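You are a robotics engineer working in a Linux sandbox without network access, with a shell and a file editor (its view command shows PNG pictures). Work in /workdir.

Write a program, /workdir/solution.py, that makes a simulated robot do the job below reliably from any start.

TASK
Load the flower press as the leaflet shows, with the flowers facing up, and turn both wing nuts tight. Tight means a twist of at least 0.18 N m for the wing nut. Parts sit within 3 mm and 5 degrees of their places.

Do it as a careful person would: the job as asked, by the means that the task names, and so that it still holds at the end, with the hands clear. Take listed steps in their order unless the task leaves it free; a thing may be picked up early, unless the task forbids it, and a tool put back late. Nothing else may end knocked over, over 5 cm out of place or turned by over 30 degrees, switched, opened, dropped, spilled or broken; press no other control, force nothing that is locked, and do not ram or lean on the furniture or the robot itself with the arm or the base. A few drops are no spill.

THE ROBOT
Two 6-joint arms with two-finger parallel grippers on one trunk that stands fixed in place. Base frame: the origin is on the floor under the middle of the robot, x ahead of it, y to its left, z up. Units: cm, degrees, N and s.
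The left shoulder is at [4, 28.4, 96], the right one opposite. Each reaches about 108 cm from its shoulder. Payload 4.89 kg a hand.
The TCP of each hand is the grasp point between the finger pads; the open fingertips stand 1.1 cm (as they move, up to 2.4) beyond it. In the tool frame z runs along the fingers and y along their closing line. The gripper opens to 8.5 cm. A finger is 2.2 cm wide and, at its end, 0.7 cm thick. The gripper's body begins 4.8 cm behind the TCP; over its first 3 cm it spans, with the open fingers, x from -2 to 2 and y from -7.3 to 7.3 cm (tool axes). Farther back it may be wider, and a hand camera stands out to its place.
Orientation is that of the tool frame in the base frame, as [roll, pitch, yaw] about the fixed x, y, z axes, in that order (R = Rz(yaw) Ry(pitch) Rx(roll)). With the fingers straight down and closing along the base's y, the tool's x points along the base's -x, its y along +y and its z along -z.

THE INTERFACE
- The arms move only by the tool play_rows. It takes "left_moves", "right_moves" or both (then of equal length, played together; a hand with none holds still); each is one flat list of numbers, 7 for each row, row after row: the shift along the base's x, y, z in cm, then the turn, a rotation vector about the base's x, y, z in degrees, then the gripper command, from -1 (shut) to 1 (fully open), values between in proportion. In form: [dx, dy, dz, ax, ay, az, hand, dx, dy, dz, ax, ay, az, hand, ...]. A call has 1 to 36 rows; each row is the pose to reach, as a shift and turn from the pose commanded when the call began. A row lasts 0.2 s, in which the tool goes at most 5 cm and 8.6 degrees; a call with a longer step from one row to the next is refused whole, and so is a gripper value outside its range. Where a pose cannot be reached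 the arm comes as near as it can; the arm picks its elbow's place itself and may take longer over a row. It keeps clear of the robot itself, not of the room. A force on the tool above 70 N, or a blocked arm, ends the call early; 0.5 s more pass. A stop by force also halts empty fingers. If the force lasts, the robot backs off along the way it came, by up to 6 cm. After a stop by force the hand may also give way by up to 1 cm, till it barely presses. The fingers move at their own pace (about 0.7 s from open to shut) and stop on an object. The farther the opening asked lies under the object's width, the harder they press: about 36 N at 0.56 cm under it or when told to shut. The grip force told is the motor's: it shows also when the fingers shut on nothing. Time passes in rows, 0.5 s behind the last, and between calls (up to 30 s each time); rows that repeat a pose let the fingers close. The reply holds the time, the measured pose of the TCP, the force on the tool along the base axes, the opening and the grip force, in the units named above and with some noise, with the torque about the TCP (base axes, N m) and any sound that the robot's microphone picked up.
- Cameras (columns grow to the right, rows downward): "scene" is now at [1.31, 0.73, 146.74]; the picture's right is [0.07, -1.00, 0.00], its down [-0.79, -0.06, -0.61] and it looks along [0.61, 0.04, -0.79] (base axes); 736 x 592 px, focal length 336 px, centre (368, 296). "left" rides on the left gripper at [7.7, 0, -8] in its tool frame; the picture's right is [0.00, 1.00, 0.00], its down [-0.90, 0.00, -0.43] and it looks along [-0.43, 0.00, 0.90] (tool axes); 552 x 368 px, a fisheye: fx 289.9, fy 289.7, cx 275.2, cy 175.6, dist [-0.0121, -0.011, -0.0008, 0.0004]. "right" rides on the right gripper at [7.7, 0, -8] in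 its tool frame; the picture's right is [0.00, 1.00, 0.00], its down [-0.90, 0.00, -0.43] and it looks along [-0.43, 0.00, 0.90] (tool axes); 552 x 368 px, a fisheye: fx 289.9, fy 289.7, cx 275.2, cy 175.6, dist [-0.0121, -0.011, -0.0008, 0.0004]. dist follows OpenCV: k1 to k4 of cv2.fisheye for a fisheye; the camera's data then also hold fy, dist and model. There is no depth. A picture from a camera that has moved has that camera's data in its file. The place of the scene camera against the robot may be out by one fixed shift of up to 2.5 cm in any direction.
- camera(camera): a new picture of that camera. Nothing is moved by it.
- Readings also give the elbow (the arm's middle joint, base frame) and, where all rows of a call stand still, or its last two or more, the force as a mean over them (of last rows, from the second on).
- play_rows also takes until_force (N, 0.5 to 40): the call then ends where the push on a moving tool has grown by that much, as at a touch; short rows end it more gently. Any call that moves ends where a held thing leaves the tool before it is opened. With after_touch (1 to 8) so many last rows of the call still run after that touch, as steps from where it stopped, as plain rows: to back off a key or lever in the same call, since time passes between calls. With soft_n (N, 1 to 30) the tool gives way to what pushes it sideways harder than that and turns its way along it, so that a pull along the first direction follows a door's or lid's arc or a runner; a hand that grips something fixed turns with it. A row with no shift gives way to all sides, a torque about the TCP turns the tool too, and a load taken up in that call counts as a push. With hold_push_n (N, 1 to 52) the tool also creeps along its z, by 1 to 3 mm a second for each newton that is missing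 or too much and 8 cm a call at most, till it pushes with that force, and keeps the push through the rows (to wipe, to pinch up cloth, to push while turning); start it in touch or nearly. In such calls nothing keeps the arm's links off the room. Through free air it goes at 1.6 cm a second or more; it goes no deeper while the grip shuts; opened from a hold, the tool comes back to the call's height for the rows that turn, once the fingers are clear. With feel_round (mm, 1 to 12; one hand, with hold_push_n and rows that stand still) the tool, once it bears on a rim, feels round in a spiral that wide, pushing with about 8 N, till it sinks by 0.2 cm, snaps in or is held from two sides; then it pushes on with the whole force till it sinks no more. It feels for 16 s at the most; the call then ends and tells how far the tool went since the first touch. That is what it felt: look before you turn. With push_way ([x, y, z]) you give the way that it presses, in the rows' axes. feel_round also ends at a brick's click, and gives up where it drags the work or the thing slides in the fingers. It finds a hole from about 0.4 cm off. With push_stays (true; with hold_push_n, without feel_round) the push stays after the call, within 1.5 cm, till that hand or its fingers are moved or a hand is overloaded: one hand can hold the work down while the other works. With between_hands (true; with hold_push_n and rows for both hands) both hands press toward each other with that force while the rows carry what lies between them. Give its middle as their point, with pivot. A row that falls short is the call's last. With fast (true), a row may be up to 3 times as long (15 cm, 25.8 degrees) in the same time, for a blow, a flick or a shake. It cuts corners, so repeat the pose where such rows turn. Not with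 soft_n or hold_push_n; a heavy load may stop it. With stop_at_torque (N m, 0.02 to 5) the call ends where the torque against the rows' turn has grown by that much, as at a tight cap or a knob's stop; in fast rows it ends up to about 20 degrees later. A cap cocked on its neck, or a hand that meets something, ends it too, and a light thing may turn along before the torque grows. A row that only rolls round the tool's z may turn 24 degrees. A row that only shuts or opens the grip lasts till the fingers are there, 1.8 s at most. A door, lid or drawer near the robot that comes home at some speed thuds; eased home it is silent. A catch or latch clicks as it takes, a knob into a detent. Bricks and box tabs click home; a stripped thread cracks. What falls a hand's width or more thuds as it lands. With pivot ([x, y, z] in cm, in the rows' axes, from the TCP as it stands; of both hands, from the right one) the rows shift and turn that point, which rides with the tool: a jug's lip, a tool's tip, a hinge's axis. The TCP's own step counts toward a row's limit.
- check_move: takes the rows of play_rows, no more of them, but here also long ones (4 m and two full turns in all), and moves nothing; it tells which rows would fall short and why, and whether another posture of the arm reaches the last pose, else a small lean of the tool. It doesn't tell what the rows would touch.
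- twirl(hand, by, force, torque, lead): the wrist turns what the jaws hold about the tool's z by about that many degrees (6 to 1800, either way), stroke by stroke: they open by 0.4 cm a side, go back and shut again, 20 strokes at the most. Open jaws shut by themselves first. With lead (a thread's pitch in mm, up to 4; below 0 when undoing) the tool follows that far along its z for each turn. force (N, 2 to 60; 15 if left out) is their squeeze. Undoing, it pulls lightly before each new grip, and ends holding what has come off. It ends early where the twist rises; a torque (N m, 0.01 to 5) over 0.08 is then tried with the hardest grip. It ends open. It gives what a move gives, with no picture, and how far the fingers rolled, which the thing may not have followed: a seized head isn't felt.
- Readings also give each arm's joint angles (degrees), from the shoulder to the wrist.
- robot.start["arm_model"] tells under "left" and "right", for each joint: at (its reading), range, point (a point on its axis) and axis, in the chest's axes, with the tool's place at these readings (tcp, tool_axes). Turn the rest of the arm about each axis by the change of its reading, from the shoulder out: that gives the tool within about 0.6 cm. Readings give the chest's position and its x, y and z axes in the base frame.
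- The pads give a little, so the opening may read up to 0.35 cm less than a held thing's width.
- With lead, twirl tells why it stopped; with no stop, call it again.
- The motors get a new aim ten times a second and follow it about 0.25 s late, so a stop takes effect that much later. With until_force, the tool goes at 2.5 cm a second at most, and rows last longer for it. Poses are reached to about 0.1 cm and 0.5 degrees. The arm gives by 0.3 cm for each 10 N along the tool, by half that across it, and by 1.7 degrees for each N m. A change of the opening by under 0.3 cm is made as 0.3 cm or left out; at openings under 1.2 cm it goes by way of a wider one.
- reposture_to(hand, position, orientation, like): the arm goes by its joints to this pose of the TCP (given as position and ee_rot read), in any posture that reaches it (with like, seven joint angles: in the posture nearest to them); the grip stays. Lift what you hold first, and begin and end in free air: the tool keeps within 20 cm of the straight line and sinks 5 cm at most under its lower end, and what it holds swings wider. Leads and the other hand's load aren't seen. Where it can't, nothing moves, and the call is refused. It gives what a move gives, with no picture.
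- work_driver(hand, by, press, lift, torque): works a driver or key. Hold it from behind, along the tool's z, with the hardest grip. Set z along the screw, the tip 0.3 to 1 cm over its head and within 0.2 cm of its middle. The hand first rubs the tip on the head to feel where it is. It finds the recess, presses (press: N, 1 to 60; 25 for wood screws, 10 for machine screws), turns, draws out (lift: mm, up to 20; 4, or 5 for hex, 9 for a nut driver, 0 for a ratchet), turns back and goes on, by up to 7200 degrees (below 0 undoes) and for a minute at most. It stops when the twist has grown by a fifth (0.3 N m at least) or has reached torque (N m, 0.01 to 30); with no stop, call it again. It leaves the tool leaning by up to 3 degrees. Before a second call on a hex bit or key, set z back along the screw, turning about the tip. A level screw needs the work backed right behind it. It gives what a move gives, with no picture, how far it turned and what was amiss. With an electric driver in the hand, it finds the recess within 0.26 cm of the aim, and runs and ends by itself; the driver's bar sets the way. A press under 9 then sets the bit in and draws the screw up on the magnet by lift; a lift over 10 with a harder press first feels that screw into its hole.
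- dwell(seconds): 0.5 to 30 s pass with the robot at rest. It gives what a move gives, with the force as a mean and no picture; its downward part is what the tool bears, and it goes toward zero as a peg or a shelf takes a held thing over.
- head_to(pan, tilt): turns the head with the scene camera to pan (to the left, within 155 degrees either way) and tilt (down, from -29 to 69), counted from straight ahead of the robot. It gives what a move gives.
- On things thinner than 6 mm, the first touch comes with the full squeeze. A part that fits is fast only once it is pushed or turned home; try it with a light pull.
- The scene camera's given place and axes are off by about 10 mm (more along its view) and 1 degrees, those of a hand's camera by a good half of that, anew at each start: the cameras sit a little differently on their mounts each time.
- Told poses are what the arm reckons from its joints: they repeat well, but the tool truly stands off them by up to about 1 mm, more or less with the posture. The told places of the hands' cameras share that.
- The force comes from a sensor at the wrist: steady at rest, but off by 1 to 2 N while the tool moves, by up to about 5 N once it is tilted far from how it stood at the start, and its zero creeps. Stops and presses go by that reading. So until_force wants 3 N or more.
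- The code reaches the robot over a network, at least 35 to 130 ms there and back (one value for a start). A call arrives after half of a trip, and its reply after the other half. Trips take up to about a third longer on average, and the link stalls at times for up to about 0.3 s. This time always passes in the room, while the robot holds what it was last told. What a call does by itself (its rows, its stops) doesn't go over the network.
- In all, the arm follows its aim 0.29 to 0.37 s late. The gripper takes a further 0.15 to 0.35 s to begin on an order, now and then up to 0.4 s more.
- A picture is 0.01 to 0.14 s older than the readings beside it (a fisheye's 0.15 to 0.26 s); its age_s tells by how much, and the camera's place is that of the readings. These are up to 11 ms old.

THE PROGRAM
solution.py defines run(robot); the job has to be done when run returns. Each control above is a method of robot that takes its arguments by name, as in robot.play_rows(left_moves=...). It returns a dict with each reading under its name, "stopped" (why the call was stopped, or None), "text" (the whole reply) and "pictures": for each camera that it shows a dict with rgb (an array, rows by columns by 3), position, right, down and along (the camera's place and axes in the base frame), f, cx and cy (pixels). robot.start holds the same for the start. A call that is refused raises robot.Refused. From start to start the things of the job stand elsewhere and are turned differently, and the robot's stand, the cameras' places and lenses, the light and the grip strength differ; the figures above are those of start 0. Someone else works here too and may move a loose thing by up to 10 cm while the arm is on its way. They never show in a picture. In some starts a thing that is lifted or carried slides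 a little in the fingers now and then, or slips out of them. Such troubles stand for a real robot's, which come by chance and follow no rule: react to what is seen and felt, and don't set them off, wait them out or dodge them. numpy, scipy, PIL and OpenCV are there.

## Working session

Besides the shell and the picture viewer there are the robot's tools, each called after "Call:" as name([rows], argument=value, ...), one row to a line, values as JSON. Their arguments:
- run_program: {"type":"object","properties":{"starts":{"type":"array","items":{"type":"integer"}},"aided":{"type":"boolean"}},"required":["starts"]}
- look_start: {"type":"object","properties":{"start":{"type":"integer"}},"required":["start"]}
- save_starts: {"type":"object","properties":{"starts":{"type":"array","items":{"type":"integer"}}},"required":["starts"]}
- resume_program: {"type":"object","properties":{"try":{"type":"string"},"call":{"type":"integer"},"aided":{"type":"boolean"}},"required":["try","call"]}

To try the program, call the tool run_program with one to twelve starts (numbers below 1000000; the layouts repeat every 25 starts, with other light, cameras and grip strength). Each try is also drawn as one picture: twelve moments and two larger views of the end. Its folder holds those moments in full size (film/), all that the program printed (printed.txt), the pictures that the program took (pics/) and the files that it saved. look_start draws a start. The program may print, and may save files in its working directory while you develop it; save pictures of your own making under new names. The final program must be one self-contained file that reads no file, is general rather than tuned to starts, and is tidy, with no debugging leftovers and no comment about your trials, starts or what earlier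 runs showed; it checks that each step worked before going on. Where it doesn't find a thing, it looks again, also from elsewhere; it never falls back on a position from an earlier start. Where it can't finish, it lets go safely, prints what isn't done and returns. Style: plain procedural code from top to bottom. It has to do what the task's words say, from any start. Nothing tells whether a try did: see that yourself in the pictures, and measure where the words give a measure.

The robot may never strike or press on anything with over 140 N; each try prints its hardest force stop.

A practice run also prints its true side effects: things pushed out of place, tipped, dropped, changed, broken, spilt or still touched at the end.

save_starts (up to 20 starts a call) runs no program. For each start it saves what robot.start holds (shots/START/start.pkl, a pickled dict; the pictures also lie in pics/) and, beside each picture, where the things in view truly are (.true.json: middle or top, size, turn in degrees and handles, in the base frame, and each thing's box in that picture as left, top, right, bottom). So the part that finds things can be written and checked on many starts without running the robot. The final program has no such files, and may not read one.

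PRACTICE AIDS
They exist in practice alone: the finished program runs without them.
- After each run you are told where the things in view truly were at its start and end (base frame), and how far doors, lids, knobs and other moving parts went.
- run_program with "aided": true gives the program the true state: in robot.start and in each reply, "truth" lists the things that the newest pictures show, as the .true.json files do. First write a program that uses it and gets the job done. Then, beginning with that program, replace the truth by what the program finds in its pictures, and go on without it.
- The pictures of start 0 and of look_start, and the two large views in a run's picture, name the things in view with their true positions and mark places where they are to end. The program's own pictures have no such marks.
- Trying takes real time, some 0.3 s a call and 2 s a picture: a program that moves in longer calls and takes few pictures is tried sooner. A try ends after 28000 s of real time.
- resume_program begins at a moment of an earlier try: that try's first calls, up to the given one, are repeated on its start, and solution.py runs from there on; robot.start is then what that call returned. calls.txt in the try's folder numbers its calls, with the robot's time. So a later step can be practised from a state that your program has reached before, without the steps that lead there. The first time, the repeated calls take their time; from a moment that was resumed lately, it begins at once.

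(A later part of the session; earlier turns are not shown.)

```bash
cd /workdir && tail -8 src/b_arms.py; head -8 src/c_vision.py; cat src/d_small.py src/e_survey.py
```

```text
def survey_obstacles():
    """What the arms keep clear of: the table, the leaflet and basket behind the board, and what is on it."""
    slope = W.board @ shift((0, 19.3, -1)) @ twist(-X * 28.5)
    W.obstacles = [box(W.board @ shift(-Z * 20), (300, 300, 20)), box(slope @ shift(Y * 20), (110, 40, 32)),
                   box(W.board @ shift(Y * 49), (110, 40, 38))] + things_on_board()


# ---------------------------------------------------------------- pictures

def project(view, points):
    local = (np.asarray(points, float) - place(view.pose)) @ view.pose[:3, :3]
    radius = np.hypot(local[..., 0], local[..., 1]) + 1e-12
    angle = np.arctan2(radius, local[..., 2])
    bent = angle * np.polyval(view.lens, angle * angle)
    return view.centre + view.focal * local[..., :2] * (bent / radius)[..., None]
# ---------------------------------------------------------------- washers and nuts in pictures

def wood_tint(view):
    """The board's green/blue in a picture."""
    spots = np.array(list(product(np.linspace(-0.45, 0.45, 40), np.linspace(-0.45, 0.45, 20), [0]))) * (*BOARD, 0)
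    values = sample(view, carried(W.board, spots))[:, 2]
    return np.nanmedian(values) if np.isfinite(values).any() else np.nan


def goldness(view, tint):
    """1 for the nuts' brass, -1 for anything else, 0 where nothing is seen."""
    return np.nan_to_num(np.clip((tint[..., 2] - wood_tint(view) - 0.3) / 0.15, -1, 1))


def nut_spots(view, centre, radius):
    """The middles of clearly brass patches that are about as large as a nut."""
    pitch = 0.15
    image, points = top_view(view, centre, radius, pitch)
    gold = cv2.morphologyEx((goldness(view, image) > 0).astype(np.uint8), cv2.MORPH_CLOSE, np.ones((4, 4)))
    count, labels, stats, _ = cv2.connectedComponentsWithStats(gold)
    patches = [labels == label for label in range(1, count)
               if 1.3 < stats[label, 4] * pitch ** 2 < 11 and stats[label, 2:4].max() * pitch < 7.5]
    return [points[patch].mean(0) for patch in patches if np.nanpercentile(image[patch, 2], 80) > wood_tint(view) + 0.65]


def washer_spots(view, centre, radius):
    """The middles of grey discs as large as a washer."""
    pitch = 0.15
    image, points = top_view(view, centre, radius, pitch)
    image = cv2.blur(np.nan_to_num(image - (0, 0, wood_tint(view))).astype(np.float32), (2, 2))
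    inside, outside = (np.array([np.roll(image, np.rint(way[:2] * reach / pitch).astype(int), (0, 1))
                                 for way in ring(12)]) for reach in (0.8, 1.45))
    steps = (inside - outside) * np.float32((0.4, 1.5, 1.5))
    heading = steps.sum(0)
    heading /= norm(heading, axis=-1, keepdims=True) + 1e-6
    score = np.tanh((steps * heading).sum(-1) / 0.15).mean(0) * (inside[..., 2].mean(0) < -0.12)
    spots = []
    for row, column in np.argwhere((score > 0.7) & (score == cv2.dilate(score, np.ones((15, 15), np.uint8)))):
        pose, share = fit([view], level(points[row, column]), washer_outline, (1, 1, 0.3, 0.1, 0.1, 0.01),
                          (0.3, 0.2, 0.12), needed=30)
        spots += [place(pose)] * bool(share > 0.86)
    return spots


def meeting_point(views, points, near):
    """Where the sight lines from the views to their points meet; near settles what they leave open."""
    matrix, vector = 0.01 * np.eye(3), 0.01 * near
    for view, point in zip(views, points):
        along = (point - place(view.pose)) / norm(point - place(view.pose))
        across = np.eye(3) - np.outer(along, along)
        matrix, vector = matrix + across, vector + across @ point
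    return np.linalg.solve(matrix, vector)


def pinpoint(views, spots_in, near):
    """The place of the small thing that is nearest to a point in all views, or None."""
    points = []
    for view in views:
        spots = spots_in(view, near, 6)
        if not spots:
            return None
        points.append(min(spots, key=lambda spot: norm(spot - near)))
    return meeting_point(views, points, near)


def nut_windows(views, centre, zoom=3):
    """Enlarged cuts of the views round a point, as goldness."""
    windows = []
    for view in views:
        half = 2.9 * view.focal[0] / norm(centre - place(view.pose))
        corner, steps = project(view, centre) - half, np.arange(0, 2 * half, 1 / zoom)
        gold = goldness(view, pick_pixels(view.tint, corner + np.dstack(np.meshgrid(steps, steps))))
        windows.append((view, corner, zoom, gold.astype(np.float32), np.maximum(gold, 0).sum() + 1))
    return windows


def nut_overlap(windows, pose, pieces=nut_pieces()):
    """How well a nut at a pose covers the brass in the windows and nothing else; 1 at best."""
    shares = []
    for view, corner, zoom, gold, area in windows:
        mask = np.zeros(gold.shape, np.uint8)
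        for piece in pieces:
            pixels = (project(view, carried(pose, piece)) - corner) * zoom * 16
            cv2.fillConvexPoly(mask, cv2.convexHull(pixels.astype(np.int32)), 1, shift=4)
        shares.append(cv2.mean(gold, mask)[0] * cv2.countNonZero(mask) / area)
    return np.mean(shares)


def refine_nut(windows, pose, freedom):
    """The pose near the given one, within about the freedom, that matches the windows best, and how well."""
    def moved(free):
        six = np.zeros(6)
        six[used] = free * freedom[used]
        return shift(six[:3]) @ shift(middle) @ twist(six[3:]) @ shift(-middle) @ pose

    freedom, middle = np.array(freedom, float), carried(pose, Z * HUB_RADIUS)
    used = np.flatnonzero(freedom)
    simplex = 0.6 * np.vstack([np.zeros(len(used)), np.eye(len(used))])
    best = minimize(lambda free: 0.003 * free @ free - nut_overlap(windows, moved(free)), simplex[0], method="Nelder-Mead",
                    options={"initial_simplex": simplex, "xatol": 0.03, "fatol": 0.002, "maxfev": 300})
    return moved(best.x), nut_overlap(windows, moved(best.x))


def nut_pose(views, centre):
    """The pose of the nut at a point, standing or lying, and how well it matches the views."""
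    windows = nut_windows(views, centre)
    attitudes = [twist(Z * yaw) for yaw in range(0, 180, 15)]
    attitudes += [twist(Z * yaw) @ twist(X * 90) @ twist(Z * roll) for yaw in range(0, 360, 15) for roll in (-19, 0, 19)]
    guesses = sorted((shift(centre) @ attitude @ shift(-Z * 0.8) for attitude in attitudes),
                     key=lambda pose: -nut_overlap(windows, pose))
    guesses = guesses[:3] + [next(pose for pose in guesses if (tilt_of(pose) < 45) == upright) for upright in (True, False)]
    pose, _ = max((refine_nut(windows, pose, (0.25, 0.25, 0.25, 12, 12, 15)) for pose in guesses), key=lambda found: found[1])
    if pose[2, 2] > cosd(15):
        return refine_nut(windows, level(place(pose), yaw_of(pose)), (0.15, 0.15, 0.15, 0, 0, 8))
    pose = pose @ twist(Z * 180 * (pose[2, 1] < 0))
    return refine_nut(windows, pose, (0.15, 0.15, 0.15, 8, 8, 8))


# ---------------------------------------------------------------- finding the kit

def cards_in(view, centre, radius):
    """The layers that a picture shows around a point, with their tops at about that point's height."""
    cards = []
    for pose in find_oblongs(view, centre, radius, BLOTTER):
        kind = kind_of(view, pose, BLOTTER)
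        if kind:
            guesses = [pose @ shift(X * along) for along in (0, 0.9, -0.9)]
            pose, share = best_fit([view], guesses, card_outline(kind), (2, 2, 0.8, 2, 2, 5), needed=100)
            if share > 0.88 and kind_of(view, pose, size_of(kind)) == kind:
                sight = place(pose) - place(view.pose)
                cards.append(SimpleNamespace(kind=kind, pose=pose, lost=False, merit=-sight[2] / norm(sight) ** 2))
    return cards


def fit_base(view, pose, height_freedom=0.1):
    """Fits the outline of the press, as far as the layers on it and a held part leave it in sight."""
    held = [] if W.held is None else [box(view.tool @ W.held.grip @ shift(-Z * 0.2), size_of(W.held.kind) + 0.4)]
    freedom = (2, 2, height_freedom, 0.02, 0.02, 5)
    for outline, reaches, margin in ((press_outline, (0.6, 0.35), -0.2), (base_outline, (0.2, 0.12), 0.4)):
        view.covers = held + [box(pose, (*BLOTTER[:2] + margin, stack_height() - 0.05))] * bool(W.stack)
        pose, share = fit([view], pose, outline, freedom, reaches, needed=24, apart=True)
    view.covers = held
    if W.stack:
        share = min(share, fit([view], pose, top_outline, freedom, (0.25, 0.12), needed=24, apart=True)[1])
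    view.covers = []
    return level(place(pose), yaw_of(pose)), share


def base_near(view, pose, height_freedom=0.1):
    """The best fit of the press from first guesses round a pose."""
    best = pose, -1.0
    for aside in tries_round(0.45)[1:6]:
        if best[1] < 0.9:
            best = max(best, fit_base(view, pose @ shift(aside), height_freedom), key=lambda found: found[1])
    return best


def base_in(view, centre, radius):
    """The pose of the press's base, if a picture shows it, or the layer on top of it, around a point."""
    for size in [BASE] + [np.append(BLOTTER[:2], stack_height())] * bool(W.stack):
        for guess in find_oblongs(view, centre * (1, 1, 0) + Z * (W.top + size[2]), radius, size, least=2.2):
            pose, share = base_near(view, guess, 0.3 if W.stack else 0.8)
            if share > 0.72 and (W.stack or kind_of(view, pose, BASE) == "plate"):
                return pose
    return None


def note_kit(view, centre, radius=45):
    """Adds what a picture shows to what is known; of two sightings of one thing, the closer counts."""
    for card in cards_in(view, centre * (1, 1, 0) + Z * (W.top + RAIL[2] + BLOTTER[2]), radius):
        same = [known for known in W.loose if norm(place(known.pose) - place(card.pose)) < 6]
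        if all(card.merit > known.merit for known in same):
            W.loose = [known for known in W.loose if all(known is not one for one in same)] + [card]
    base = base_in(view, centre, radius)
    W.base = W.base if base is None else base


def facing(pose):
    """The same oblong's pose with its y axis pointing away from the robot."""
    return pose if pose[:2, 1] @ place(pose)[:2] > 0 else pose @ twist(Z * 180)


def find_kit():
    """Looks from high up, from more and more places, till the base and all layers are seen; gives the views."""
    scene = W.robot.start["pictures"]["scene"]
    eye, along = np.array(scene["position"]), np.array(scene["along"])
    centre = eye + along * (W.top - eye[2]) / min(along[2], -0.5)
    views = [make_view(W.robot.start["pictures"][hand], hand) for hand in HANDS]
    for W.top in W.top + np.array([0, -4, 4, -8, 8, 0]):
        for view in views:
            note_kit(view, centre)
        if W.loose:
            break
    for count, (side, ahead) in enumerate([(20, 0), (0, 12), (0, -12), (32, -10), (32, 10), (10, 20)]):
        for hand in HANDS:
            yaw = yaw_of(facing(W.loose[0].pose)) if W.loose else -90 - 30 * count
            target = carried(level(centre, yaw), (-side * W.arm[hand].side, ahead, 0))
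            with suppress(Trouble):
                views.append(look_at(hand, target, 40, yaw + 90 + np.array([0, 30, -30]), FULL_OPEN))
                note_kit(views[-1], centre)
        if W.base is not None and all(len(loose(kind)) >= ORDER.count(kind) for kind in ORDER):
            return views
    raise Trouble("not all parts of the press are in sight")


def lay_out_board():
    """The layers' racks fill the board's corners: that gives the board's place."""
    cards = [card for kind in set(ORDER)
             for card in sorted(loose(kind), key=lambda card: -card.merit)[:ORDER.count(kind)]]
    heading = np.degrees(np.angle(sum(np.exp(2j * np.radians(yaw_of(card.pose))) for card in cards))) / 2
    spots = carried(twist(-Z * heading), [place(card.pose) for card in cards])
    middle = carried(twist(Z * heading), (spots.min(0) + spots.max(0)) / 2)
    W.board = facing(level((*middle[:2], W.top), heading))
    for card in cards:
        yaw = yaw_of(card.pose) + 180 * (card.pose[:3, 0] @ W.board[:3, 0] < 0)
        card.pose = level((*place(card.pose)[:2], W.top + RAIL[2]), yaw)
    W.base = level((*place(W.base)[:2], W.top), yaw_of(W.base))
    W.loose, W.racks = cards, [card.pose for card in cards]
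    survey_obstacles()


def adjust(hand, seen):
    """Fits the camera's seat on its hand and the layers' poses together to the edges seen."""
    def residuals(trial):
        for view, _, _ in seen:
            view.pose = view.told @ nudge(trial[1:7])
        poses = {index: W.loose[index].pose @ nudge(trial[7 + 6 * rank:]) for rank, index in enumerate(used)}
        return trial[0] + np.concatenate([misses(view, poses[index], edges) for view, index, edges in seen])

    used = sorted({index for _, index, _ in seen})
    freedom = np.array([0.3, 0.5, 0.5, 0.5, 0.6, 0.6, 0.6] + [2, 2, 2, 0.1, 0.1, 3] * len(used))
    free = np.concatenate([[0], W.mount[hand], np.zeros(6 * len(used))])
    for scale in (8.0, 2.0, 0.7):
        free = descend(residuals, free, freedom, np.concatenate([edges.sizes for _, _, edges in seen]), scale)
    W.mount[hand] = free[1:7]
    for rank, index in enumerate(used):
        W.loose[index].pose = W.loose[index].pose @ nudge(free[7 + 6 * rank:])
    return [W.loose[index] for index in used]


def cards_seen(hand, views, centre):
    """The edges of the known layers around a point in each of the views."""
    seen = []
    for view in views:
        view.pose = view.told @ nudge(W.mount[hand])
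        found = cards_in(view, centre + Z * BLOTTER[2], 14)
        for index, card in enumerate(W.loose):
            if norm(place(card.pose) - centre) < 12:
                same = [one.pose for one in found if norm(place(one.pose) - place(card.pose)) < 3.5]
                guess = shift(place(same[0])) @ axes(card.pose) if same else card.pose
                pose, share = fit([view], guess, card_outline(card.kind), (2, 2, 1, 2, 2, 3), needed=90)
                if share > 0.9:
                    seen.append((view, index, crossings(view, pose, card_outline(card.kind), 0.12)))
    return seen


def calibrate(hand):
    """Finds how a camera sits on its hand from views of some layers in many poses; gives the board's height."""
    def discomfort(card):
        return (abs(norm((place(card.pose) - W.arm[hand].root)[:2]) - 55)
                + 1.5 * abs(carried(inv(W.board), place(card.pose))[1] + 3) + 30 * (card.kind == "plate"))

    for card in sorted(W.loose, key=discomfort)[:4]:
        centre, views = place(card.pose), []
        heading = yaw_ahead(hand, centre)
        for yaw, tilt, height in ((140, -22, 17), (90, 14, 20), (45, -24, 24), (0, 18, 17), (0, -20, 15),
                                  (-45, 0, 22), (-90, -24, 16), (-140, 12, 22)):
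            with suppress(Trouble):
                views.append(look_at(hand, centre, height, heading + yaw + np.array([0, 20, -20]), FULL_OPEN,
                                     ahead=18, tilts=(tilt, 0)))
        for enough in (2, 3, 6):
            seen = cards_seen(hand, views, centre)
            if len({id(view) for view, _, _ in seen}) < enough:
                break
            used = adjust(hand, seen)
        else:
            return min(one.pose[2, 3] for one in used) - RAIL[2]
    raise Trouble(f"the {hand} camera could not be calibrated")


def survey():
    """Finds the board, the base and the layers, and calibrates both hand cameras on them."""
    views = find_kit()
    lay_out_board()
    W.top = np.mean([calibrate(hand) for hand in HANDS])
    for card in W.loose:
        card.merit /= 2
    for view in views:
        view.pose = view.told @ nudge(W.mount[view.hand])
        note_kit(view, place(W.board))
    lay_out_board()
```

```bash
cd /workdir && cat src/f_grip.py src/g_layers.py src/h_washers.py
```

```text
# ---------------------------------------------------------------- taking and placing

def holding(hand, width, tolerance=0.3):
    return abs(opening(hand) - width) < tolerance and W.reply[hand + "_gripper_force"] > 4


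def underside(thing):
    return carried(thing.pose, shape_of(thing.kind))[:, 2].min()


def grip_cost(hand, thing, grasp, spread, rise=7.0):
    """How hard a grasp is for the arm, how tight for the open fingers, and whether it has failed before."""
    cost = strain_at(hand, grasp, rise)
    if np.isinf(cost):
        return cost
    standing = [(pose, half) for pose, half in things_on_board(but=thing)
                if pose[2, 3] + np.abs(pose[2, :3]) @ half > underside(thing) + 0.3]
    points = np.vstack([carried(grasp @ shift(-Z * back), fingers(spread)) for back in (0, 1.5, 3)])
    room = gaps(points, standing).min() if standing else 1.0
    failed = sum(norm(place(grasp) - place(one)) < 1 and norm(turn_of(inv(one) @ grasp)) < 12 for one in W.missed)
    return cost + 3 * failed + 3 * max(0, 0.7 - room) if room > 0.15 else np.inf


def take(hand, thing, grasp, spread, width, approach=Z):
    """Comes in on a thing along a direction, grips it, checks that it is there and lifts it."""
    W.spread = spread
    W.missed.append(grasp)
    travel(hand, shift(approach * 3) @ grasp, spread)
    settle(hand, shift(approach * 2) @ grasp)
    if move(hand, grasp, step=0.3, until_force=4):
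        if norm(place(measured(hand)) - place(grasp)) > 0.7:
            raise Trouble(f"the fingers met something on the way to the {thing.kind}")
        move(hand, shift(approach * (0.04 + tip(width) - tip(spread))) @ W.aim[hand])
    set_opening(hand, max(0.0, width - 0.8))
    if not holding(hand, width):
        raise Trouble(f"the fingers did not get hold of the {thing.kind}")
    W.missed.pop()
    short = place(inv(measured(hand)) @ grasp) * (1, 0, 1)
    thing.grip, thing.width, W.held = shift(short) @ inv(grasp) @ thing.pose, width, thing
    forget(thing)
    lift(hand, 3)
    if not holding(hand, width):
        raise Trouble(f"the {thing.kind} has slipped out")


def let_go(hand, retreat=Z * 4):
    """Opens the hand and draws it back; what it held is a loose part again."""
    if W.held is not None:
        W.held.pose = measured(hand) @ W.held.grip
        W.loose.append(W.held)
        W.held = None
        survey_obstacles()
    set_opening(hand, max(W.spread, W.width[hand]))
    move(hand, shift(retreat) @ W.aim[hand])


def lower_onto(hand, goal, floor):
    """Lowers the held thing to its goal, or till the fingertips are just over the floor beside it."""
    pose = goal @ inv(W.held.grip)
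    lowest = carried(pose, fingers(opening(hand)))[:, 2].min()
    if move(hand, shift(Z * max(0.03, floor + 0.12 - lowest)) @ pose, step=0.3, until_force=8):
        lift(hand, 0.1)


def free_places(kind, attitudes, but=None):
    """Clear places on the board for a part in the given attitudes, cheap where they are near the press's front."""
    wanted = np.array([np.clip(carried(inv(W.board), place(W.base))[0], -8, 8), -8, 0])
    spots = carried(W.board, list(product(np.arange(-33, 34, 3), np.arange(-12, 13, 3), [0])))
    clear = gaps(spots, things_on_board(but))
    places = []
    for spot, room in zip(spots[clear > 3.5], clear[clear > 3.5]):
        cost = norm(carried(inv(W.board), spot) - wanted) / 12 + max(0, 7 - room) / 3
        places += [(cost, shift(spot - Z * carried(attitude, shape_of(kind))[:, 2].min()) @ attitude)
                   for attitude in attitudes]
    return sorted(places, key=lambda option: option[0])


def best_place(hand, thing, grip, places, spread):
    """The cheapest of the places that the hand can bring a thing to with a grip; a nut has to be taken up there again."""
    best = np.inf, None
    for cost, pose in places:
        there = SimpleNamespace(kind=thing.kind, pose=pose)
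        if cost < best[0]:
            cost += grip_cost(hand, there, pose @ inv(grip), spread, 5)
        if cost < best[0] and thing.kind == "nut":
            there.pose = level(place(pose), yaw_of(pose)) if tilt_of(pose) < 45 else pose
            cost += cheapest(hub_grasps(there) if tilt_of(pose) < 45 else wing_grasps(there))[0] / 2
        best = cheapest([best, (cost, pose)])
    return best


def empty_racks():
    return [rack @ twist(Z * way) for rack, way in product(W.racks, (0, 180))
            if all(norm(place(rack) - place(card.pose)) > 7.5 for card in loose(*ORDER))]


def set_down(hand, goal=None, retreat=Z * 4):
    """Puts the held thing down at a goal, else a layer on an empty rack and a small part on a free place."""
    thing = W.held
    if goal is None:
        attitudes = [twist(Z * yaw) @ axes(measured(hand) @ thing.grip) for yaw in range(0, 360, 30)]
        places = [(0, rack) for rack in empty_racks()] if thing.kind in ORDER else free_places(thing.kind, attitudes)
        _, goal = best_place(hand, thing, thing.grip, places, W.spread)
        if goal is None:
            raise Trouble(f"there is no place to put the {thing.kind} down")
    travel(hand, shift(Z * 2) @ goal @ inv(thing.grip))
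    settle(hand, shift(Z * 1.2) @ goal @ inv(thing.grip))
    lower_onto(hand, goal, W.top)
    let_go(hand, retreat)


# ---------------------------------------------------------------- aiming at the press

def note_base(pose):
    """Takes over a measured pose, keeping the base's way round."""
    W.base = level((*place(pose)[:2], W.top), yaw_of(pose) + 180 * (pose[:3, 0] @ W.base[:3, 0] < 0))
    W.astray = False
    survey_obstacles()


def search_base(hand):
    """Looks from higher and higher up for the press, which is not where it was."""
    for height in (24, 28, 34, 40):
        with suppress(Trouble):
            pose = base_in(look_at(hand, place(W.base), height, yaws_from(hand) + 70), place(W.base), height - 8)
            if pose is not None:
                return note_base(pose)
    raise Trouble("the press is not in sight")


def measure_base(hand, view):
    """Updates the base's pose from a picture; if it has been moved, finds it and says so."""
    pose, share = base_near(view, W.base)
    off = norm((place(pose) - place(W.base))[:2])
    W.astray = share < (0.5 if off < 0.25 else 0.7)
    moved = W.astray or off > 0.5
    if not W.astray:
        note_base(pose)
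    elif W.held is not None and W.held.kind in ORDER:
        raise Trouble("the press is not at its place")
    else:
        search_base(hand)
    return moved


def sight_base(hand):
    """Measures the base from close above, across its length so that a held layer leaves its ends in sight."""
    for _ in range(3):
        yaws = sorted(yaw_of(W.base) + np.array([90, -90]), key=lambda yaw: -cosd(yaw - swing_and_yaw(W.aim[hand])[1]))
        view = look_at(hand, place(W.base) + Z * BASE[2], 17, yaws, ahead=8)
        if not measure_base(hand, view):
            return view
    raise Trouble("the press does not stay in its place")


def check_grip(view):
    """Measures where the held thing sits now; it may have slid or swung between the pads."""
    thing = W.held
    if not holding(view.hand, thing.width):
        raise Trouble(f"the {thing.kind} has slipped out")
    pads = Z * (tip(thing.width) - 0.3)
    guesses = [view.tool @ shift(pads + X * slide) @ twist(Y * pitch) @ shift(-pads) @ thing.grip for pitch, slide in
               ((0, 0), (5, 0), (-5, 0), (0, 0.5), (0, -0.5), (11, 0), (-11, 0), (18, 0), (-18, 0))]
    if thing.kind == "nut":
        pose, share = nut_in_hand(view, guesses[0])
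    elif thing.kind == "washer":
        pose, share = best_fit([view], guesses[:1] + guesses[3:5], washer_outline, (0.5, 0.05, 0.02, 0.05, 0.3, 0.01),
                               reaches=(0.3, 0.2, 0.1), needed=16)
    else:
        pose, share = best_fit([view], guesses, card_outline(thing.kind), (0.5, 0.2, 0.3, 0.1, 4, 1),
                               reaches=(0.4, 0.25, 0.12))
    if share > 0.6:
        thing.grip = inv(view.tool) @ pose
    elif thing.kind in ORDER:
        raise Trouble(f"the held {thing.kind} layer can't be made out")


def line_up(hand, seat):
    """Brings the held thing to a pose given in the base's frame, after a fresh look at both."""
    check_grip(sight_base(hand))
    over = W.base @ seat @ inv(W.held.grip)
    travel(hand, shift(Z * 1.5) @ over)
    settle(hand, over)


def tries_round(step):
    """Offsets to try one after the other: none, twice, then rings around."""
    return np.vstack([np.zeros((2, 3)), step * ring(4)[[0, 2, 1, 3]], 1.8 * step * ring(8)[1::2]])


# ---------------------------------------------------------------- the layers

CARD_SPREAD = 7.2


def card_grip(card, yaw, tilt=0.0, lean=0.0, offset=0.0):
    """The tool's pose in a layer's frame for a grip across its width."""
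    room = card.pose[2, 3] - W.top - 0.12 - 1.1 * abs(sind(tilt)) - 3.4 * abs(sind(lean))
    depth = max(min(0.75 - size_of(card.kind)[2], room), min(0.0, room))
    return level(-Z * depth, yaw) @ shift(X * (offset - 1.0)) @ down(0, tilt, lean) @ shift(-Z * tip(BLOTTER[1]))


def plan_direct(card):
    """The best way to carry a layer straight onto the bolts: cost, hand, grip and the way round."""
    best = np.inf, None, None, None
    tilts = (0, -8, 8, -16, 16) if card.pose[2, 3] - W.top > 0.6 else (0,)
    for offset, tilt, hand, yaw in product((0, -2.5, 2.5), tilts, HANDS, (0, 180)):
        grip = card_grip(card, yaw, tilt, 0, offset)
        cost = abs(tilt) / 6 + abs(offset) + 0.3 * (hand != W.worker)
        if cost < best[0]:
            cost += grip_cost(hand, card, card.pose @ grip, CARD_SPREAD)
            for way in (0, 180):
                there = strain_at(hand, W.base @ level(Z * stack_height(), way) @ grip, 9)
                best = cheapest([best, (cost + there + (way != W.way), hand, grip, way)])
    return best


def plan_staging(card):
    """The best way to bring a far layer to an empty rack first: cost, hand, grip and that rack."""
    racks = [(plan_direct(SimpleNamespace(kind=card.kind, pose=rack))[0], rack) for rack in empty_racks()]
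    best = np.inf, None, None, None
    for lean, offset, tilt, hand, yaw in product((0, -5, 5), (0, -3, -5, 4, 7), (0, -10, 10, -20, 20, -27), HANDS, (0, 180)):
        grip = card_grip(card, yaw, tilt, lean, offset)
        cost = 4 + abs(tilt) / 12 + abs(lean) / 3 + abs(offset) / 4
        cost += grip_cost(hand, card, card.pose @ grip, CARD_SPREAD, 4) if cost < best[0] else np.inf
        for onward, rack in racks:
            if cost + onward < best[0]:
                best = cheapest([best, (cost + onward + strain_at(hand, rack @ grip), hand, grip, rack)])
    return best


def note_card(card, pose):
    """Takes over a measured pose, keeping the layer's way round."""
    pose = pose @ twist(Z * 180 * (pose[:3, 0] @ card.pose[:3, 0] < 0))
    card.pose, card.lost = pose if tilt_of(pose) > 2.5 else level(place(pose), yaw_of(pose)), False
    survey_obstacles()


def spot_card(card, view, centre, radius):
    """Looks through a picture for a layer, wherever it may lie; True if it is there."""
    others = [place(one.pose) for one in loose(card.kind) if one is not card]
    for height in (1.4, 0.4, 2.7, 4.0, 5.5):
        for found in cards_in(view, centre * (1, 1, 0) + Z * (W.top + height), radius):
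            stacked = W.stack[-1:] == [card.kind] and norm(place(found.pose) - place(W.base) - Z * (stack_height() - 0.4)) < 0.6
            if found.kind == card.kind and not stacked and all(norm(place(found.pose) - at) > 3 for at in others):
                note_card(card, found.pose)
                return True
    return False


def search_card(card):
    """Looks for a layer that is not where it was, first nearby and then all over the board."""
    for target in [place(card.pose)] * 2 + list(carried(W.board, list(product((0, -24, 24), (-6, 6), [0])))):
        hand = nearer_hand(target)
        with suppress(Trouble):
            if spot_card(card, look_at(hand, target, 30, yaws_from(hand) + 60, FULL_OPEN), target, 22):
                return
    raise Trouble(f"the {card.kind} layer is not in sight")


def sight_card(hand, card, grasp):
    """Measures a layer from close above; True if it lies where it was thought to."""
    before = card.pose
    yaws = swing_and_yaw(grasp)[1] + np.array([0, 30, -30, 180, 90, -90])
    view = look_at(hand, place(card.pose), 19, yaws, FULL_OPEN, ahead=22)
    guesses = [card.pose @ shift(aside) for aside in tries_round(0.7)[1:6]]
    pose, share = best_fit([view], guesses, card_outline(card.kind), (2, 2, 0.5, 0.5, 2, 5))
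    if share > 0.85 and kind_of(view, pose, size_of(card.kind)) == card.kind:
        note_card(card, pose)
        return norm(place(card.pose) - place(before)) < 1.5
    card.lost = not spot_card(card, view, place(card.pose), 12)
    return False


def thread_card(hand, way):
    """Puts the held layer's holes over the bolts and lets it down onto the stack."""
    for aside in tries_round(0.13)[:6]:
        line_up(hand, level(aside + Z * (BOLT_TOP + 0.5), way))
        grip, over = W.held.grip, W.aim[hand]
        if not lift(hand, -1.5, step=0.1, until_force=10):
            check_grip(look(hand))
            if abs(turn_of(inv(grip) @ W.held.grip)[1]) < 2.5:
                W.held.grip = grip
                lower_onto(hand, shift(Z * (stack_height() - BOLT_TOP - 0.5)) @ over @ grip, W.top + stack_height())
                W.spread = 6.8
                let_go(hand, Z * 6)
                return
        move(hand, shift(Z * 3) @ over, step=1.0)
    raise Trouble("the layer's holes miss the bolts")


def confirm_card(hand, card, way):
    """Checks from above that the layer lies flat on the stack, and counts it as loaded."""
    seat = level(Z * stack_height(), way)
    view = look_at(hand, place(W.base @ seat), 19, None, FULL_OPEN, ahead=22)
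    W.stack.append(card.kind)
    try:
        if measure_base(hand, view):
            view = look_at(hand, place(W.base @ seat), 19, None, FULL_OPEN, ahead=22)
        pose, share = fit([view], W.base @ seat, card_outline(card.kind), (1, 1, 0.5, 0.5, 2, 3), (0.25, 0.2, 0.12))
        off = inv(W.base @ seat) @ pose
        if share < 0.6 or norm(place(off)[:2]) > 0.35 or abs(off[2, 3]) > 0.5 or tilt_of(off) > 2.5:
            raise Trouble(f"the {card.kind} layer does not lie on the stack")
    except Trouble:
        W.stack.pop()
        raise
    W.way = way
    forget(card)


def load_layer(kind):
    """One go at bringing a layer of a kind onto the stack; False if it only got nearer."""
    for card in loose(kind):
        if card.lost:
            search_card(card)
    plans = [(*plan_direct(card), card, True) for card in loose(kind)]
    if cheapest(plans)[0] > 4:
        plans += [(*plan_staging(card), card, False) for card in loose(kind)]
    cost, hand, grip, goal, card, direct = cheapest(plans)
    if np.isinf(cost):
        card.lost = True
        raise Trouble(f"the {kind} layer is out of reach")
    if not sight_card(hand, card, card.pose @ grip):
        return False
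    take(hand, card, card.pose @ grip, CARD_SPREAD, BLOTTER[1])
    if direct:
        thread_card(hand, goal)
        confirm_card(hand, card, goal)
    else:
        set_down(hand, goal)
    return direct


# ---------------------------------------------------------------- the washers

WASHER_SPREAD, WASHER_FLATS = 3.2, 2.05


def note_small(view, centre):
    """Adds the washers and nuts that a picture shows around a point, unless they are known or already fitted."""
    for kind, spots_in, fitted in (("washer", washer_spots, W.washers), ("nut", nut_spots, W.nuts)):
        for spot in spots_in(view, centre * (1, 1, 0) + Z * (W.top + 0.7), 24):
            x, y, _ = carried(inv(W.board), spot)
            taken = [bolt(side, BOLT_TOP) for side in fitted] + [place(one.pose) for one in loose(kind)]
            sight = (spot - place(view.pose)) / norm(spot - place(view.pose))
            if (abs(x) < BOARD[0] / 2 + 8 and -BOARD[1] / 2 - 8 < y < BOARD[1] / 2 + 3
                    and all(norm(np.cross(point - spot, sight)) > 2.5 for point in taken)):
                W.loose.append(SimpleNamespace(kind=kind, pose=shift(spot - Z * size_of(kind)[2] / 2), lost=False))
    survey_obstacles()


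def find_small(kind):
    """A loose washer or nut; looks over the board, from more and more sides, till one is in sight."""
    def doubts(thing):
        return sum(norm((place(thing.pose) - dud)[:2]) < 2 for dud in W.duds)

    targets = [place(thing.pose) for thing in loose(kind) if thing.lost]
    W.loose = [thing for thing in W.loose if not (thing.lost and thing.kind == kind)]
    targets += list(carried(W.board, [(14, -8, 0), (-14, -8, 0), (0, 10, 0), (28, 8, 0), (-28, 8, 0), (28, -12, 0), (-28, -12, 0)]))
    for target in targets:
        if any(doubts(thing) < 2 for thing in loose(kind)):
            break
        hand = nearer_hand(target)
        with suppress(Trouble):
            note_small(look_at(hand, target, 28, yaws_from(hand) + 45, FULL_OPEN), target)
    if not loose(kind):
        raise Trouble(f"no loose {kind} is in sight")
    return min(loose(kind), key=lambda thing: 100 * doubts(thing) + norm(place(thing.pose) - place(W.aim[W.worker])))


def give_up_on(thing):
    """A thing is not at its place: it has to be searched for."""
    W.duds.append(place(thing.pose))
    thing.lost = True
    return False


def sight_washer(hand, washer, yaw):
    """Measures a washer from two sides; False if it is not near its place."""
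    views = look_round(hand, place(washer.pose), yaw, (90, 0))
    guesses = [washer.pose]
    centre = pinpoint(views, washer_spots, place(washer.pose))
    guesses += [] if centre is None else [shift(centre)]
    pose, share = best_fit(views, guesses, washer_outline, (1, 1, 1, 4, 4, 0.01), reaches=(0.4, 0.25, 0.12))
    if share < 0.7:
        return give_up_on(washer)
    washer.pose = pose if tilt_of(pose) > 8 else shift(place(pose))
    survey_obstacles()
    return True


def washer_grip(tilt):
    """The tool's pose in a washer's frame for a grip across it; tilted fingers take it with their lower corner."""
    return down(0, tilt) @ shift((-0.6 * np.sign(tilt), 0, min(0.42, 0.53 - 0.5 * abs(sind(tilt))) - tip(WASHER_FLATS)))


def plan_washer(washer, side):
    """The best way to bring a washer onto a bolt: cost, hand, the grip's heading and tilt, the heading at the bolt."""
    best = np.inf, None, None, None, None
    seat = W.base @ shift((side * BOLT_X, 0, stack_height()))
    for tilt, hand in product((0, -14, 14, -26, 26), HANDS):
        cost = abs(tilt) / 5 + 0.3 * (hand != W.worker)
        if cost < best[0]:
            here = cheapest((grip_cost(hand, washer, washer.pose @ twist(Z * yaw) @ washer_grip(tilt), WASHER_SPREAD, 4)
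                             + wrist_cost(hand, washer.pose @ twist(Z * yaw) @ washer_grip(tilt)), yaw)
                            for yaw in yaw_of(W.board) + np.arange(22.5, 360, 45))
            there = cheapest((strain_at(hand, seat @ twist(Z * yaw) @ washer_grip(tilt)) + abs(cosd(yaw)), yaw)
                             for yaw in range(0, 360, 30))
            best = cheapest([best, (cost + here[0] + there[0], hand, here[1], tilt, there[1])])
    return best


def wrist_cost(hand, pose):
    """Prefers the middle of the wrist's range."""
    found = posture(hand, pose)
    return np.inf if found is None else abs(found[0][5]) / 300


def thread_washer(hand, side, yaw):
    """Lets the held washer down over a bolt."""
    for aside in tries_round(0.16):
        line_up(hand, level(aside + (side * BOLT_X, 0, BOLT_TOP + 0.5), yaw))
        tips = carried(W.aim[hand], fingers(WASHER_FLATS))[:, 2].min()
        lift(hand, W.top + stack_height() + 0.06 - tips, step=0.1, until_force=6)
        if (measured(hand) @ W.held.grip)[2, 3] < W.top + BOLT_TOP - 0.22:
            let_go(hand)
            return
        lift(hand, 2.5, step=1.0)
    raise Trouble("the washer misses the bolt")


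def fit_washer(side):
    """One go at putting a washer on a bolt; False if it has to be tried again."""
    washer = find_small("washer")
    cost, hand, yaw, _, _ = plan_washer(washer, side)
    if np.isinf(cost):
        hand, yaw = nearer_hand(place(washer.pose)), 0
    if not sight_washer(hand, washer, yaw):
        return False
    if not on_bolt(washer, side):
        cost, hand, yaw, tilt, yaw_there = plan_washer(washer, side)
        if np.isinf(cost):
            raise Trouble("the washer is out of reach")
        washer.pose = washer.pose @ twist(Z * yaw)
        grasp = washer.pose @ washer_grip(tilt)
        take(hand, washer, grasp, WASHER_SPREAD, WASHER_FLATS)
        if 0.5 < washer.pose[2, 3] - W.top < 1.2:
            W.pegs.append(place(washer.pose) * (1, 1, 0) + Z * W.top)
        thread_washer(hand, side, yaw_there)
        washer.pose = shift(bolt(side, stack_height()))
        if not sight_washer(hand, washer, swing_and_yaw(W.aim[hand])[1] - 90) or not on_bolt(washer, side):
            return False
    W.washers.append(side)
    forget(washer)
    return True


def on_bolt(washer, side):
    off = place(washer.pose) - bolt(side, stack_height())
    return norm(off[:2]) < 0.4 and abs(off[2]) < 0.3 and tilt_of(washer.pose) < 8
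```

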